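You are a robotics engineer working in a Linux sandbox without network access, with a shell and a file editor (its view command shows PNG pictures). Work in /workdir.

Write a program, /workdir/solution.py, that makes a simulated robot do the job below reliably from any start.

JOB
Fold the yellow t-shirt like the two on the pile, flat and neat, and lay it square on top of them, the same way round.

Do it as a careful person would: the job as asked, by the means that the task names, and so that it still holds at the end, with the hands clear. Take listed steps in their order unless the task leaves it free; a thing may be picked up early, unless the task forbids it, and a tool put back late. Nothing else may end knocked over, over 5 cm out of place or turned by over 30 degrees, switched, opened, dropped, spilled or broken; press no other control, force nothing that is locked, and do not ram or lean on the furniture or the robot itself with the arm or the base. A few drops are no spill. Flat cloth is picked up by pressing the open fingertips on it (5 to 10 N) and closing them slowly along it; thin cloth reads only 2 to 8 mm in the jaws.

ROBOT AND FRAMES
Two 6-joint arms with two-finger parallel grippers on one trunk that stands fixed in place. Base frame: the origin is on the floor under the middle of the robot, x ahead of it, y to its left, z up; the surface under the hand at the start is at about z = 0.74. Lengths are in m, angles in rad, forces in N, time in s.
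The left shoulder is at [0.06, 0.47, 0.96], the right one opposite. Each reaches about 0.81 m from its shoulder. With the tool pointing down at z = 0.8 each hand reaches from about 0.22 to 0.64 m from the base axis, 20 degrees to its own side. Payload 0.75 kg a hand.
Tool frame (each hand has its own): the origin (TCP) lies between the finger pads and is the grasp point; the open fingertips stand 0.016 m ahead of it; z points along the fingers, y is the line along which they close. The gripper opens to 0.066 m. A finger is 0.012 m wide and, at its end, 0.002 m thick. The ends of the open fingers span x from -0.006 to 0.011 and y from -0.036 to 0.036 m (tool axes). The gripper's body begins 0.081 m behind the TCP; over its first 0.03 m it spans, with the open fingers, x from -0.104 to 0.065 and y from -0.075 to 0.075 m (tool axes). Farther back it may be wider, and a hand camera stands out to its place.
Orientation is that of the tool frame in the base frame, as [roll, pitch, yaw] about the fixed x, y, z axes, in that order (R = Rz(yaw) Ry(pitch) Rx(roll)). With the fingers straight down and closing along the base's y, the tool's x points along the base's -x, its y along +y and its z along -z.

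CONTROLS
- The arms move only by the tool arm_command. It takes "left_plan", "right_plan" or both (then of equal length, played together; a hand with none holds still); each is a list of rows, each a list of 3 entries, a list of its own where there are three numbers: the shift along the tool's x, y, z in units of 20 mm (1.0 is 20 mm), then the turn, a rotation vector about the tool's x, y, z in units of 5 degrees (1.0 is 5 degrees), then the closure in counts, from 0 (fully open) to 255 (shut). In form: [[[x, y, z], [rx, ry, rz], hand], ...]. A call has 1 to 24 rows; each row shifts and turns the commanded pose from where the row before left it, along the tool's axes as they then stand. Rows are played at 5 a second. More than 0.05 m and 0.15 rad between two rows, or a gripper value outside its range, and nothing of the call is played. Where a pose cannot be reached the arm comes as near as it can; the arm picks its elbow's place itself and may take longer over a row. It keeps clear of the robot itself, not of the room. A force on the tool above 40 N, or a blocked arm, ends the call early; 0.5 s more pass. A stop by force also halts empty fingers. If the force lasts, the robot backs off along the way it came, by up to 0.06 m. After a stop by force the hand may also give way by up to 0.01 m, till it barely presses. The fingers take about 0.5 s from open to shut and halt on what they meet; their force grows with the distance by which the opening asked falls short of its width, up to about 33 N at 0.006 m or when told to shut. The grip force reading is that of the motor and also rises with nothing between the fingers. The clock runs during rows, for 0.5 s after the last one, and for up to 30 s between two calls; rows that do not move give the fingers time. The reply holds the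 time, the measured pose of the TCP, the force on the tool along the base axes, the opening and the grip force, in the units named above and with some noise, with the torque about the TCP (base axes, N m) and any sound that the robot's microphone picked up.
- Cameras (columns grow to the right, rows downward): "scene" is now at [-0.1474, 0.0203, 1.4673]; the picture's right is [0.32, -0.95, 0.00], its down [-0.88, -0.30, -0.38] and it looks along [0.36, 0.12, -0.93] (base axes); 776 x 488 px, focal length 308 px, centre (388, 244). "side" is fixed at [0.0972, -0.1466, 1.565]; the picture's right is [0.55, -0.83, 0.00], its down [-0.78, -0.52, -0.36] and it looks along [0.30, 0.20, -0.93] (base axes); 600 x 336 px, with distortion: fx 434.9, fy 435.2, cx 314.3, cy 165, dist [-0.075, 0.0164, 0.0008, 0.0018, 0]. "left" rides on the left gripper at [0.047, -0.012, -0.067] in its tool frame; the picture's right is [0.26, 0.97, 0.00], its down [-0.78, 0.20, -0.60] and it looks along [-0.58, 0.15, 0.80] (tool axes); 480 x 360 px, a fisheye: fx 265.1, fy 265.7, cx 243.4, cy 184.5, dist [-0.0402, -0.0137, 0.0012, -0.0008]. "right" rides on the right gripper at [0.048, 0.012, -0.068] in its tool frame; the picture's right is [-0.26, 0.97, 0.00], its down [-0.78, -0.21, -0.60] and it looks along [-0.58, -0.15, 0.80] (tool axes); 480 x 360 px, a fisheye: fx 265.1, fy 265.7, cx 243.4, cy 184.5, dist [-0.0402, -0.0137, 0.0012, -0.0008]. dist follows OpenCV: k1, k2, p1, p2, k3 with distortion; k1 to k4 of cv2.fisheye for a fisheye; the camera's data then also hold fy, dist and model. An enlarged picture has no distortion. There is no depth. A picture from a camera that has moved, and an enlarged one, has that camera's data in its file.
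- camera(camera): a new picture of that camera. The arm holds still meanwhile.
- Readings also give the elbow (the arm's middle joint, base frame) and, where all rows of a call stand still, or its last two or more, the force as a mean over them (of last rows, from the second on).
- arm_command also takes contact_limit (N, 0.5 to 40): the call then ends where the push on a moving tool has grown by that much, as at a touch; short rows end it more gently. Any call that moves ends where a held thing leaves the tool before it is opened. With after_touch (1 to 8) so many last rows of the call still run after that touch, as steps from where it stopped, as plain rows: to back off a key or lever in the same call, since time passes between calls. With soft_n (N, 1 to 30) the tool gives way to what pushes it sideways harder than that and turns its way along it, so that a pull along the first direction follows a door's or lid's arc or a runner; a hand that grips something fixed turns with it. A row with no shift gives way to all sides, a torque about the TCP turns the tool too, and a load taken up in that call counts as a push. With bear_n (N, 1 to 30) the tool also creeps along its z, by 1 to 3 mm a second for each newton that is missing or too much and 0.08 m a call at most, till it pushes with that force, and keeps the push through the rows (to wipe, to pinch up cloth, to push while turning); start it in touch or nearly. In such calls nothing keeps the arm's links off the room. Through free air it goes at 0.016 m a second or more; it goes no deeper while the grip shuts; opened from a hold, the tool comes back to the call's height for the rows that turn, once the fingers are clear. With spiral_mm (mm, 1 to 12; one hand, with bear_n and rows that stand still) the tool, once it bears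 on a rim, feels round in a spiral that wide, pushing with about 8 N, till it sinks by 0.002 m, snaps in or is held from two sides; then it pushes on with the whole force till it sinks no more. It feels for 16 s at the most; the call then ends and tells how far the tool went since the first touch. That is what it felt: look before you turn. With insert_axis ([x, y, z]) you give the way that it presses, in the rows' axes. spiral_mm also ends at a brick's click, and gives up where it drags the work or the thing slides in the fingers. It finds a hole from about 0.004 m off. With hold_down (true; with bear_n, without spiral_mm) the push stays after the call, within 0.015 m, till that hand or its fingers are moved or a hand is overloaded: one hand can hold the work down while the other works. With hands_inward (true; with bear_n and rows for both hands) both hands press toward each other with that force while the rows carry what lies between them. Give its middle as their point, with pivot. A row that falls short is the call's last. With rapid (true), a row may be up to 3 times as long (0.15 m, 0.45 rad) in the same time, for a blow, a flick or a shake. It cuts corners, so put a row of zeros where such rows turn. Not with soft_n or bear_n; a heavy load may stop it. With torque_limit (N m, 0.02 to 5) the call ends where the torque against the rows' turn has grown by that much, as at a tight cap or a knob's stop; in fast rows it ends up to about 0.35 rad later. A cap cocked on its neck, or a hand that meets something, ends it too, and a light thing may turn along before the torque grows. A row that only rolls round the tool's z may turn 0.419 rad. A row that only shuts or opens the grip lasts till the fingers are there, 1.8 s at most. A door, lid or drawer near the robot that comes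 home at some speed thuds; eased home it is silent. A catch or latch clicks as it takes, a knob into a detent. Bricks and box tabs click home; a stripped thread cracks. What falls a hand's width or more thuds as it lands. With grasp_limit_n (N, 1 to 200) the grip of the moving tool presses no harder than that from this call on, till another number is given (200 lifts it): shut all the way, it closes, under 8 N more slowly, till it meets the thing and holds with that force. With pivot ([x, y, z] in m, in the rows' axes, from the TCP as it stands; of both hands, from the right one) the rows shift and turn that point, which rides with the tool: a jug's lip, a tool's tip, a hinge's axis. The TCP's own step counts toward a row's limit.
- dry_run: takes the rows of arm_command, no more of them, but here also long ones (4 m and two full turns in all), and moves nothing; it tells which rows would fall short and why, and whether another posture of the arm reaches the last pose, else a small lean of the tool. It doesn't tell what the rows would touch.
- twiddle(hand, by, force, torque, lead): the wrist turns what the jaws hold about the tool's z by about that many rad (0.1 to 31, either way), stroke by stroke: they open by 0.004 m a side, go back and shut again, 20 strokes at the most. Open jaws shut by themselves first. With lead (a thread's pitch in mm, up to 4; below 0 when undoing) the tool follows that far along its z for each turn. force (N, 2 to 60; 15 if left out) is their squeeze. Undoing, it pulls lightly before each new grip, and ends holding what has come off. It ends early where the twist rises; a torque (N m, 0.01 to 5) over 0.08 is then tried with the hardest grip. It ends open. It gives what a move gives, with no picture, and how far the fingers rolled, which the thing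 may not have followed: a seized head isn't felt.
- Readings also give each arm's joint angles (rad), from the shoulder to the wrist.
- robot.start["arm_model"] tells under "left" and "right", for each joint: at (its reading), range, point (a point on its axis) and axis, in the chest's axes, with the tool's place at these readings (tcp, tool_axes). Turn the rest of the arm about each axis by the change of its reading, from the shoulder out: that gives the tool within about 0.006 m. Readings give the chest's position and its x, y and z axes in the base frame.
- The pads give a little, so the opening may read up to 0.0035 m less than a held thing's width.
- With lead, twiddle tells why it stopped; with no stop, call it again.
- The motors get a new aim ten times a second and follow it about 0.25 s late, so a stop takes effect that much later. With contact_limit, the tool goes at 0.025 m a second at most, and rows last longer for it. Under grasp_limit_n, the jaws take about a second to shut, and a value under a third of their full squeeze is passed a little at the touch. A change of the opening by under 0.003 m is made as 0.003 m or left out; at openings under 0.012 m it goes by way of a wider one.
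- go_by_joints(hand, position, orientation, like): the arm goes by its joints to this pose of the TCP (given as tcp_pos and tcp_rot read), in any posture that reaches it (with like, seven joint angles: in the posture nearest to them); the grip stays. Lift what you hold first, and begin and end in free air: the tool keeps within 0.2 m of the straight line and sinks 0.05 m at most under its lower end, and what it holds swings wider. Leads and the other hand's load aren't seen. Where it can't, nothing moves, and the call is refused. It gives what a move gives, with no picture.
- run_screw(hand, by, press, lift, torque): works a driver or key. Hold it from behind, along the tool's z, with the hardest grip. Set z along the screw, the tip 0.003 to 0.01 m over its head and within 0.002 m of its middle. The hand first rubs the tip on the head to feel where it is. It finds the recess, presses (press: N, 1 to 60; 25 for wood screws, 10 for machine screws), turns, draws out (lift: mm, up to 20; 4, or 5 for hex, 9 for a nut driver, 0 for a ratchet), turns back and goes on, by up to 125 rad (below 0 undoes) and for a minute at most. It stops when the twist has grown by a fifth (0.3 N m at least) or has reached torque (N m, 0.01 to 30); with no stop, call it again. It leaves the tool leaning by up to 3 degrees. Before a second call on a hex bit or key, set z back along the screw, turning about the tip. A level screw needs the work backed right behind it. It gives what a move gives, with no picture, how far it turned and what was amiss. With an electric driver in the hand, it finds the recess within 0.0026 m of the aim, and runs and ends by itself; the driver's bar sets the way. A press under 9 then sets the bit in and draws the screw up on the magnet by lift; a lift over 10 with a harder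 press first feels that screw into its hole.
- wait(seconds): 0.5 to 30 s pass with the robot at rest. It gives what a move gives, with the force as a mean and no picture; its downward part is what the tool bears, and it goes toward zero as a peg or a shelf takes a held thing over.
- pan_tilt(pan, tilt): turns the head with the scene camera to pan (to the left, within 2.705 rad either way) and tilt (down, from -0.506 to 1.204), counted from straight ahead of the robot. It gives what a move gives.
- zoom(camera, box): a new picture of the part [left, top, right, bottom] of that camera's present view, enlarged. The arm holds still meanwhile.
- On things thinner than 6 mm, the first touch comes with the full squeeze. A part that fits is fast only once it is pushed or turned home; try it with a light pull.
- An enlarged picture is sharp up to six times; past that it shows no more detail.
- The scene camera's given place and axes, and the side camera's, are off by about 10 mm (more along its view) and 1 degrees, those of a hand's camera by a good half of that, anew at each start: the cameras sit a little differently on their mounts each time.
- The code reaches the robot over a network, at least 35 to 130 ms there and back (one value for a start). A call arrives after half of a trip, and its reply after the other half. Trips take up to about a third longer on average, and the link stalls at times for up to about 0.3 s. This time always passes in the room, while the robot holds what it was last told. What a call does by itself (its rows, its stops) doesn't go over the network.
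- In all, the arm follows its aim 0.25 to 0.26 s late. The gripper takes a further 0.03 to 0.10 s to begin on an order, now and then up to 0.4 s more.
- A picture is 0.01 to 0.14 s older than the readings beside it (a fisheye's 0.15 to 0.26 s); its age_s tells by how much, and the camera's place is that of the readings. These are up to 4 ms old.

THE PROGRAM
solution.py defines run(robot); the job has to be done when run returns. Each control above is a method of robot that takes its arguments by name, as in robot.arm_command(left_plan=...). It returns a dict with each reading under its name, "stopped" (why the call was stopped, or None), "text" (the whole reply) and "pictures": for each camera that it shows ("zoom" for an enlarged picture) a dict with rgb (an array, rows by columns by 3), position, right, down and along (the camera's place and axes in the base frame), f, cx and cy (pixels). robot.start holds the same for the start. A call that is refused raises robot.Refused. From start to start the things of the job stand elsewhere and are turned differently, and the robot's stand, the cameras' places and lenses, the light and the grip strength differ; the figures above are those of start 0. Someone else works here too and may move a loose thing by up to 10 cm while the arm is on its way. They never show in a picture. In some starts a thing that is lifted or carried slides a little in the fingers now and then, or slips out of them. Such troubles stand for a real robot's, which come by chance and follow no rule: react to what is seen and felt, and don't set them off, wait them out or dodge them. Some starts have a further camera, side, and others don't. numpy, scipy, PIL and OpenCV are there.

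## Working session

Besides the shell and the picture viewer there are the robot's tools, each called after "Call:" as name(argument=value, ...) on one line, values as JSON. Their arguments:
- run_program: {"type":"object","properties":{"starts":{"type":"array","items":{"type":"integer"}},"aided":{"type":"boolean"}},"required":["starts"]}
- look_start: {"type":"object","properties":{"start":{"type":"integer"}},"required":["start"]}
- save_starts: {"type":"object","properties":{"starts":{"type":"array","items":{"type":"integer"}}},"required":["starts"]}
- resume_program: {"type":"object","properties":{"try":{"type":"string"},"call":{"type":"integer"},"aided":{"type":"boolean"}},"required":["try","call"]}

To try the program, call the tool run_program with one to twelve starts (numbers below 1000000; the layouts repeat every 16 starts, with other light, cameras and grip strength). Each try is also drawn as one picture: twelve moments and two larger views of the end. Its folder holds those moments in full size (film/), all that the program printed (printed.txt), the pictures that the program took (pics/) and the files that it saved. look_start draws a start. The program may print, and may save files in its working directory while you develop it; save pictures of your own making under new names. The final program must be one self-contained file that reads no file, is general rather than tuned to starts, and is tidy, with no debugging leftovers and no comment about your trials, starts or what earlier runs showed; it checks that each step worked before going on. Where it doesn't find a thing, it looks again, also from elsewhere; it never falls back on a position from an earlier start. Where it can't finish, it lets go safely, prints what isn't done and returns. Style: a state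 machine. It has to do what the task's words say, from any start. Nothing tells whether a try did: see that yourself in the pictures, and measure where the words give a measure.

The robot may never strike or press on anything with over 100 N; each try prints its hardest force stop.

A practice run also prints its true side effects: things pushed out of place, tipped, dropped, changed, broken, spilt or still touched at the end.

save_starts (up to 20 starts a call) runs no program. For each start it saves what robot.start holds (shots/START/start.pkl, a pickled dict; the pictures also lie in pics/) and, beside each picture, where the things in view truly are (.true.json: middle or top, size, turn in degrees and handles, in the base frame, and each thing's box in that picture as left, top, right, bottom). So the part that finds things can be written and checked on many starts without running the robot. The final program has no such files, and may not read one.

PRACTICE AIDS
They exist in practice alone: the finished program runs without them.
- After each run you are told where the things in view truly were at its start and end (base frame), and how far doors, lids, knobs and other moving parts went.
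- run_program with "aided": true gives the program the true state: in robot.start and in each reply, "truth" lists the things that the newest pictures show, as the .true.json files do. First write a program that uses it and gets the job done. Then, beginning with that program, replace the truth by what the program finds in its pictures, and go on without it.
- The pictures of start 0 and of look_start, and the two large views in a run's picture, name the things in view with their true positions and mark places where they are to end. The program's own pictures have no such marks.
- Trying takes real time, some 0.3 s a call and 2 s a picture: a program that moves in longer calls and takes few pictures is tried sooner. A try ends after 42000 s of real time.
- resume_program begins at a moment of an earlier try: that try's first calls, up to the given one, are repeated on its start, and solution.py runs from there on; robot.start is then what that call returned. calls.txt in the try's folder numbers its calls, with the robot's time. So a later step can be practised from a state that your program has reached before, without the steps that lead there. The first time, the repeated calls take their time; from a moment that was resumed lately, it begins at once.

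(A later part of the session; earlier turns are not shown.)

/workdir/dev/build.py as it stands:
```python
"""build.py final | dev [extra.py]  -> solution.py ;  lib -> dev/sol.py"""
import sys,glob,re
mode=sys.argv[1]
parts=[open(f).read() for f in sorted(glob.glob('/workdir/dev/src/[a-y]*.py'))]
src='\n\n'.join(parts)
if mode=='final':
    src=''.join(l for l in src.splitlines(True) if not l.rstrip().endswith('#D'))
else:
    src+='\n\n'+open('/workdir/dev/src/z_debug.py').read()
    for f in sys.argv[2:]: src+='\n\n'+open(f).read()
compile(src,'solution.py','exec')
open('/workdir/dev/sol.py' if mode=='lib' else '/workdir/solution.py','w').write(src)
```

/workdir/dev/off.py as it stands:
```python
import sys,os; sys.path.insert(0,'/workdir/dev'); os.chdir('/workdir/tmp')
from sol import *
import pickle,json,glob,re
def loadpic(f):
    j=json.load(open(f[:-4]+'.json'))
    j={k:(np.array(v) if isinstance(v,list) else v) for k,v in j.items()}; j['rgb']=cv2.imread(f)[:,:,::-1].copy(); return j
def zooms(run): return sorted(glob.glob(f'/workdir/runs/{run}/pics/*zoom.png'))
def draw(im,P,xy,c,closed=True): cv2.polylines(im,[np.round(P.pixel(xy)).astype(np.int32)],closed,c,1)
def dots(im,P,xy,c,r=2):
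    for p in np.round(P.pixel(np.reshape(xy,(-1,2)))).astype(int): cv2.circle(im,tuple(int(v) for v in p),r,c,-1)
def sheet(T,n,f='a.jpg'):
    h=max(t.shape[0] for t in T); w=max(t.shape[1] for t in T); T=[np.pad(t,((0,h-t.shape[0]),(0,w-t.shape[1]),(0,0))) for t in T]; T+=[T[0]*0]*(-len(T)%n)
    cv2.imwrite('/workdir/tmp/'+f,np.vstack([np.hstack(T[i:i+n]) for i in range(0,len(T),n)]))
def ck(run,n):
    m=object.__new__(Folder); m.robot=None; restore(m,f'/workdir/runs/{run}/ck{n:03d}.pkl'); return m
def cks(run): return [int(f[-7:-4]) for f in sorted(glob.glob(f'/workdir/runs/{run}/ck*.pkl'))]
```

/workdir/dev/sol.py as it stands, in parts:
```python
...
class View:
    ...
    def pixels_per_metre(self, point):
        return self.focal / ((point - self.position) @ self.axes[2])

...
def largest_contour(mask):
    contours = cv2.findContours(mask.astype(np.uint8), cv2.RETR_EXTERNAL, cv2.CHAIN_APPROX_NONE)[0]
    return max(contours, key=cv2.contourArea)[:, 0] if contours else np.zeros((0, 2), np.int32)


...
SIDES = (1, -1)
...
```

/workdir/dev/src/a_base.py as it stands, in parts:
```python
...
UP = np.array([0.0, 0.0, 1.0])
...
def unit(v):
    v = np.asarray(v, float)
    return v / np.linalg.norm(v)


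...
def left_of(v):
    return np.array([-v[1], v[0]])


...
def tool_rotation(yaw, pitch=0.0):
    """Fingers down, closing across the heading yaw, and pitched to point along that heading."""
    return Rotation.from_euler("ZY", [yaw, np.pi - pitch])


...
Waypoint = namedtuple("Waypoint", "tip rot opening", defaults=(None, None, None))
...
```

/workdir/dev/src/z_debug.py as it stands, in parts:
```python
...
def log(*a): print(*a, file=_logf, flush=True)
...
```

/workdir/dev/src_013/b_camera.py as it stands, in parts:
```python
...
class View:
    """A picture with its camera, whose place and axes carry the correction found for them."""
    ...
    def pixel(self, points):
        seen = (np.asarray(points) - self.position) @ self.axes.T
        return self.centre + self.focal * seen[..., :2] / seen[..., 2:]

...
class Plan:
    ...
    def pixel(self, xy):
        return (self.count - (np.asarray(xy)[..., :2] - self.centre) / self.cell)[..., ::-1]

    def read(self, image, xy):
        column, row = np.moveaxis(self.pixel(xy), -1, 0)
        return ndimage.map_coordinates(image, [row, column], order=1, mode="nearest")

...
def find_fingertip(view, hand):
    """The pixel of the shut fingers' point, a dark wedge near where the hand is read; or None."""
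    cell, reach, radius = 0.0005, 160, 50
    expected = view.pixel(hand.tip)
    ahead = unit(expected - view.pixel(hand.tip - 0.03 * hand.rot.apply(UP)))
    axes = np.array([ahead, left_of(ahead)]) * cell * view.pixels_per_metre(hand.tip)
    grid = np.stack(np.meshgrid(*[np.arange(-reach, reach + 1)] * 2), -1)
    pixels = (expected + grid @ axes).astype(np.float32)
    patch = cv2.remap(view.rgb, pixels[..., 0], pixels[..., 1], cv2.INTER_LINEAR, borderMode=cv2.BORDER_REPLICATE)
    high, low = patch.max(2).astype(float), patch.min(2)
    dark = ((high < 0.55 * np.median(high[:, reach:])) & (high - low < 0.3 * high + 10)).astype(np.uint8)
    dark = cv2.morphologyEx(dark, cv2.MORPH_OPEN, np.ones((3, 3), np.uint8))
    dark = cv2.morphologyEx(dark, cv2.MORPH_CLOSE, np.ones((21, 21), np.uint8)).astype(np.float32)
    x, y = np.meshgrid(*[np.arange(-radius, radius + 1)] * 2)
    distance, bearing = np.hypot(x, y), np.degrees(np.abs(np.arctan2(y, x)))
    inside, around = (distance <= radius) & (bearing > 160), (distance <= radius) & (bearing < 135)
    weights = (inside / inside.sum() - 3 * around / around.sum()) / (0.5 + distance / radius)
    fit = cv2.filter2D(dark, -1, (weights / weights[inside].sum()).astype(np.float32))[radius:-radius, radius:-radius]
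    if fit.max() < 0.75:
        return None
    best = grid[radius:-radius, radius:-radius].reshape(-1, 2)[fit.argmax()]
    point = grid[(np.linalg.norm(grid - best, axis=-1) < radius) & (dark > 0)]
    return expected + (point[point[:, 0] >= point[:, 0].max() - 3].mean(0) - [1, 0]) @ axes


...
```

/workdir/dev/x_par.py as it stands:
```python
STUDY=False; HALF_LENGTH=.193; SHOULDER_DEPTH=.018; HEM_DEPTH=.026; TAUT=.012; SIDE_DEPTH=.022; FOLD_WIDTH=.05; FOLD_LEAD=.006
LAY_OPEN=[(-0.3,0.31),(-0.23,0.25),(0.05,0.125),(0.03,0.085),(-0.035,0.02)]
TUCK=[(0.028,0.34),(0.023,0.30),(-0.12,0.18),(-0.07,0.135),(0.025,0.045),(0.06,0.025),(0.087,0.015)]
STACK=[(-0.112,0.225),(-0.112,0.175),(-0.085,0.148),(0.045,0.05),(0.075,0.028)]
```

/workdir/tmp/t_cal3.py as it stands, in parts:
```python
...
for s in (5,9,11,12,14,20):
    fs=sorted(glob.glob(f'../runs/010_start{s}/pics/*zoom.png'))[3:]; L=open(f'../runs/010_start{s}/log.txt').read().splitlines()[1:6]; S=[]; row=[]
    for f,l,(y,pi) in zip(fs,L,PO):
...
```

View /workdir/tmp/a.jpg

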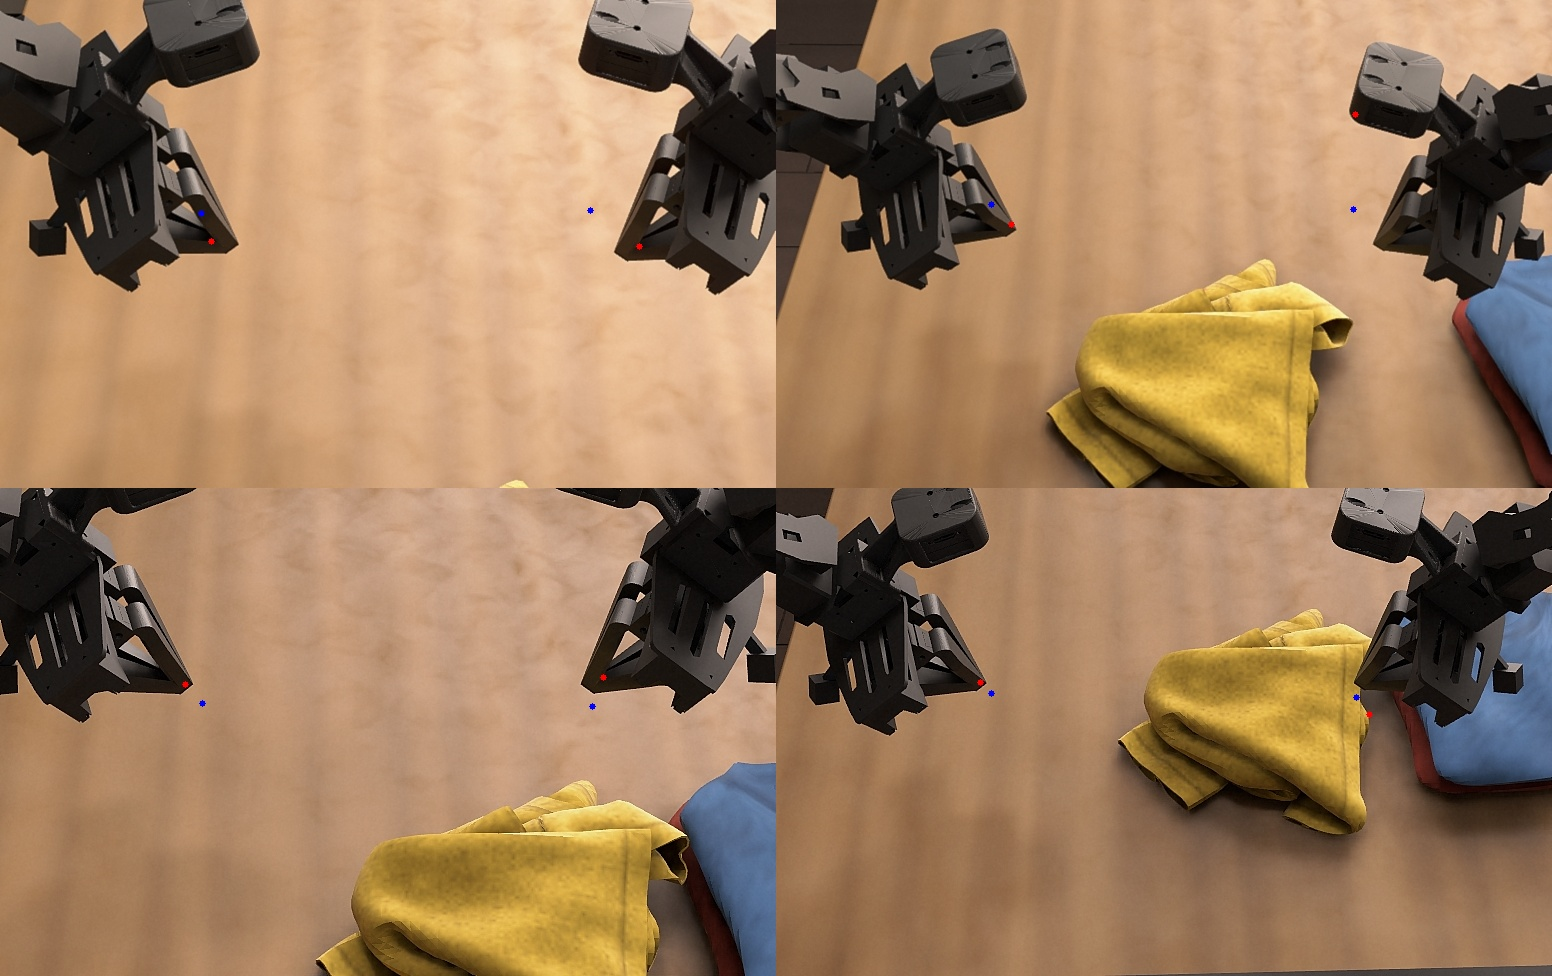

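```bash
cd /workdir; python3 - <<'E'
f='dev/src/b_camera.py'; s=open(f).read()
old=s[s.index("    high, low = patch.max(2)"):s.index("    dark = cv2.morphologyEx(dark, cv2.MORPH_OPEN")]
new='''    high, low = patch.max(2).astype(float), patch.min(2)
    bright, colour = high / np.median(high[:, reach:]), (high - low) / (high + 20)
    dark = ((bright < 0.8) & (colour < 0.62 * max(np.median(colour[:, reach:]), 0.3)) | (bright < 0.2)).astype(np.uint8)
'''
s=s.replace(old,new)
open(f,'w').write(s)
E
python3 dev/build.py lib dev/x_par.py
cat > tmp/cal.py <<'E'
import sys; sys.path.insert(0,'/workdir/dev')
from off import *
T=[]
for d in sorted(glob.glob('/workdir/runs/01[1238]_*'))+sorted(glob.glob('/workdir/runs/0[2-9]?_*')):
    r=d.split('/')[-1]
    if not os.path.exists(d+'/log.txt') or 'survey' not in open(d+'/log.txt').readline(): continue
    L=[l for l in open(f'/workdir/runs/{r}/log.txt') if l.startswith('  . ')][1:3]
    for l,f in zip(L,zooms(r)[1:3]):
        tips=[np.array(x.split(),float) for x in re.findall(r'[lr]:\[([^\]]*)\]',l)]
        v=View(loadpic(f)); im=np.pad(v.rgb,((100,100),(100,100),(0,0)))
        for side,t in zip(SIDES,tips):
            p=find_fingertip(v,Waypoint(t,tool_rotation(-side*1.25,.6)))
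            if p is not None: cv2.circle(im,tuple(int(x)+100 for x in p),3,(255,0,0),-1)
            c=v.pixel(t).astype(int)+100; T.append(im[c[1]-55:c[1]+55,c[0]-55:c[0]+55,::-1].copy()); cv2.putText(T[-1],r[1:3]+r[9:]+('' if p is not None else ' NONE'),(2,10),0,.35,(255,0,0),1)
sheet(T,16)
E
python3 tmp/cal.py
```

```text
(no output)
```

View /workdir/tmp/a.jpg

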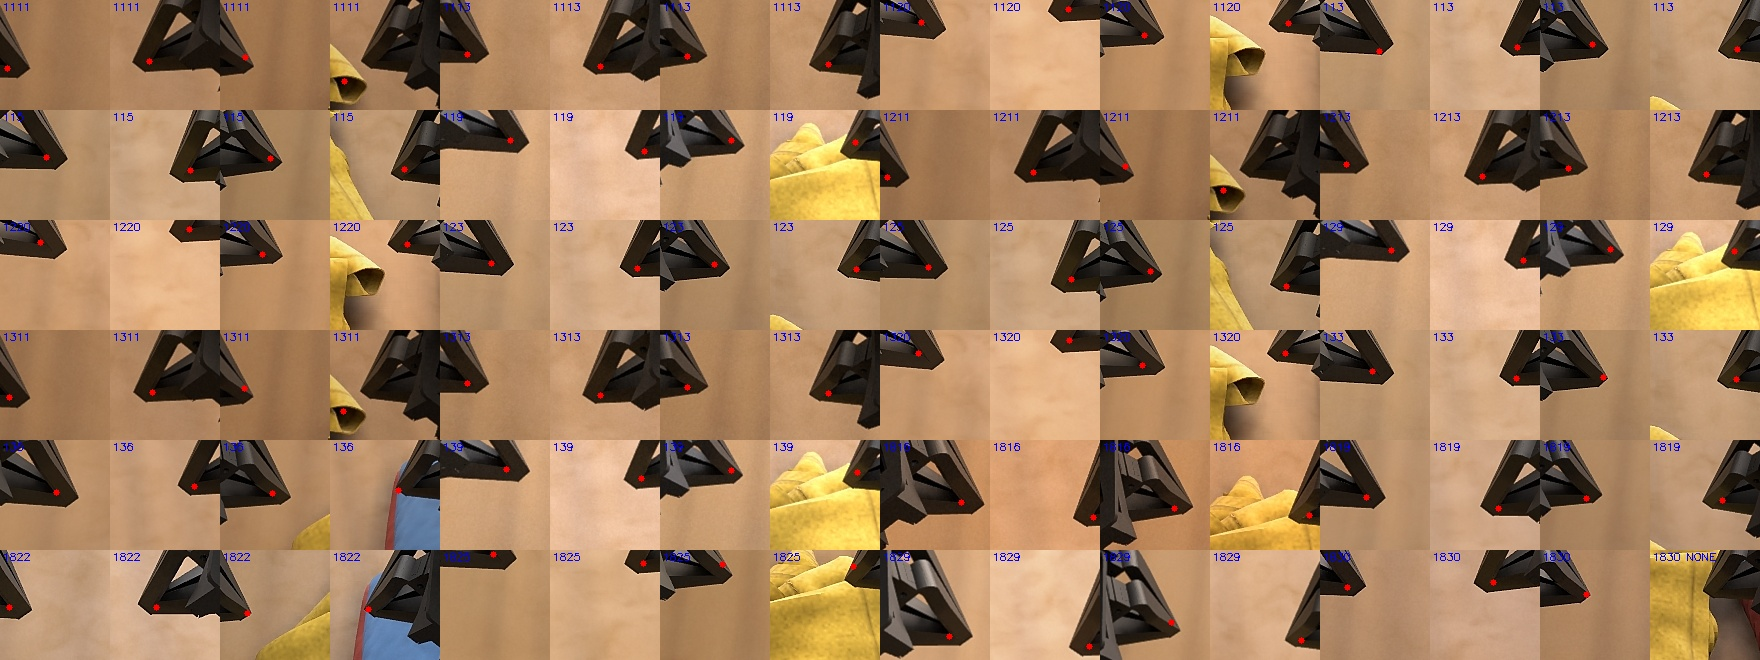

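```bash
cd /workdir; cat > tmp/cal2.py <<'E'
import sys; sys.path.insert(0,'/workdir/dev')
from off import *
T=[]
for r in ('018_start29','018_start16','013_start11'):
    L=[l for l in open(f'/workdir/runs/{r}/log.txt') if l.startswith('  . ')][1:3]
    for l,f in zip(L,zooms(r)[1:3]):
        tips=[np.array(x.split(),float) for x in re.findall(r'[lr]:\[([^\]]*)\]',l)]
        view=View(loadpic(f))
        for side,t in list(zip(SIDES,tips))[1:]:
            hand=Waypoint(t,tool_rotation(-side*1.25,.6))
            cell, reach, radius = 0.0005, 160, 50
            expected = view.pixel(hand.tip)
            ahead = unit(expected - view.pixel(hand.tip - 0.03 * hand.rot.apply(UP)))
            axes = np.array([ahead, left_of(ahead)]) * cell * view.pixels_per_metre(hand.tip)
            grid = np.stack(np.meshgrid(*[np.arange(-reach, reach + 1)] * 2), -1)
            pixels = (expected + grid @ axes).astype(np.float32)
            patch = cv2.remap(view.rgb, pixels[..., 0], pixels[..., 1], cv2.INTER_LINEAR, borderMode=cv2.BORDER_REPLICATE)
            high, low = patch.max(2).astype(float), patch.min(2)
            bright, colour = high / np.median(high[:, reach:]), (high - low) / (high + 20)
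            dark = ((bright < 0.8) & (colour < 0.62 * max(np.median(colour[:, reach:]), 0.3)) | (bright < 0.2)).astype(np.uint8)
            T+=[patch[:,:,::-1],np.dstack([np.clip(bright*200,0,255)]*3).astype(np.uint8),np.dstack([np.clip(colour*500,0,255)]*3).astype(np.uint8)]
sheet(T,6)
E
python3 tmp/cal2.py
```

```text
(no output)
```

View /workdir/tmp/a.jpg

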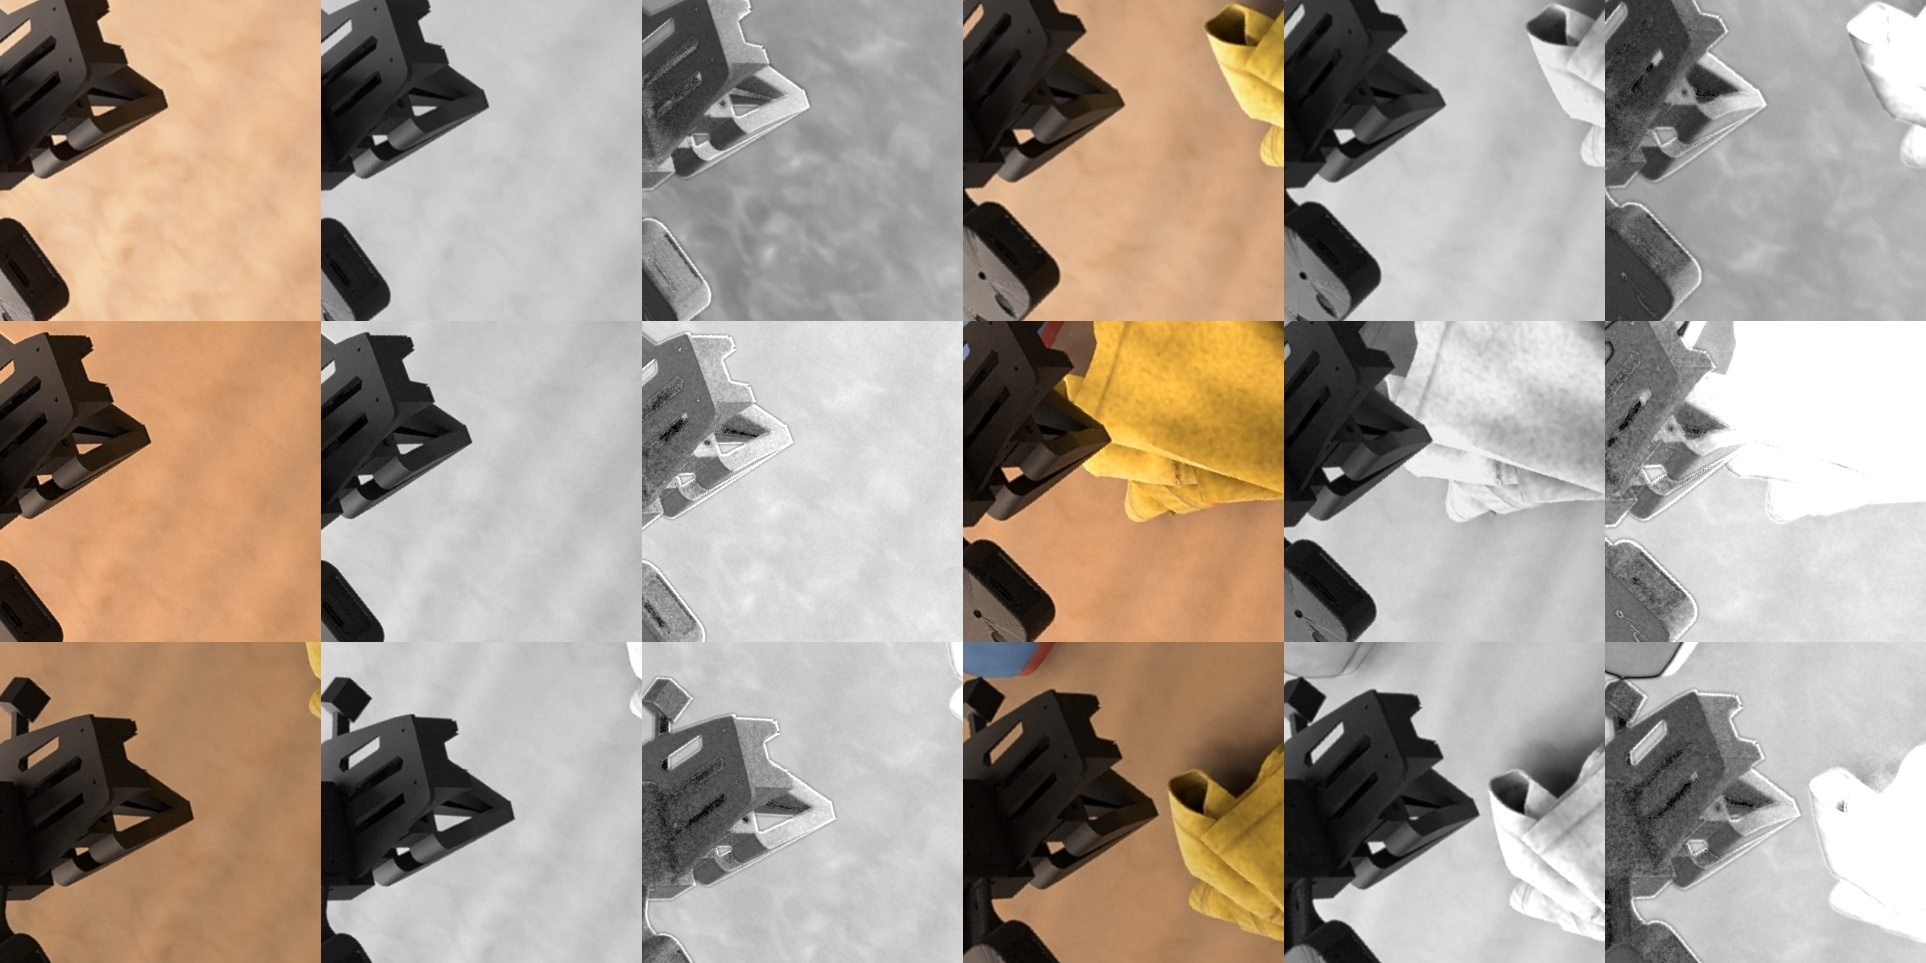

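```bash
cd /workdir; python3 - <<'E'
f='dev/src/b_camera.py'; s=open(f).read()
old=s[s.index("    high, low = patch.max(2)"):s.index("    x, y = np.meshgrid(*[np.arange(-radius")]
new='''    bright = patch.max(2)
    dark = (bright < 0.55 * np.median(bright[:, reach:])).astype(np.uint8)
    outline = largest_contour(cv2.morphologyEx(dark, cv2.MORPH_OPEN, np.ones((3, 3), np.uint8)))
    if not len(outline):
        return None
    dark = cv2.fillPoly(np.zeros(dark.shape, np.float32), [outline], 1.0)
'''
s=s.replace(old,new)
open(f,'w').write(s)
E
python3 dev/build.py lib dev/x_par.py; python3 tmp/cal.py
```

```text
(no output)
```

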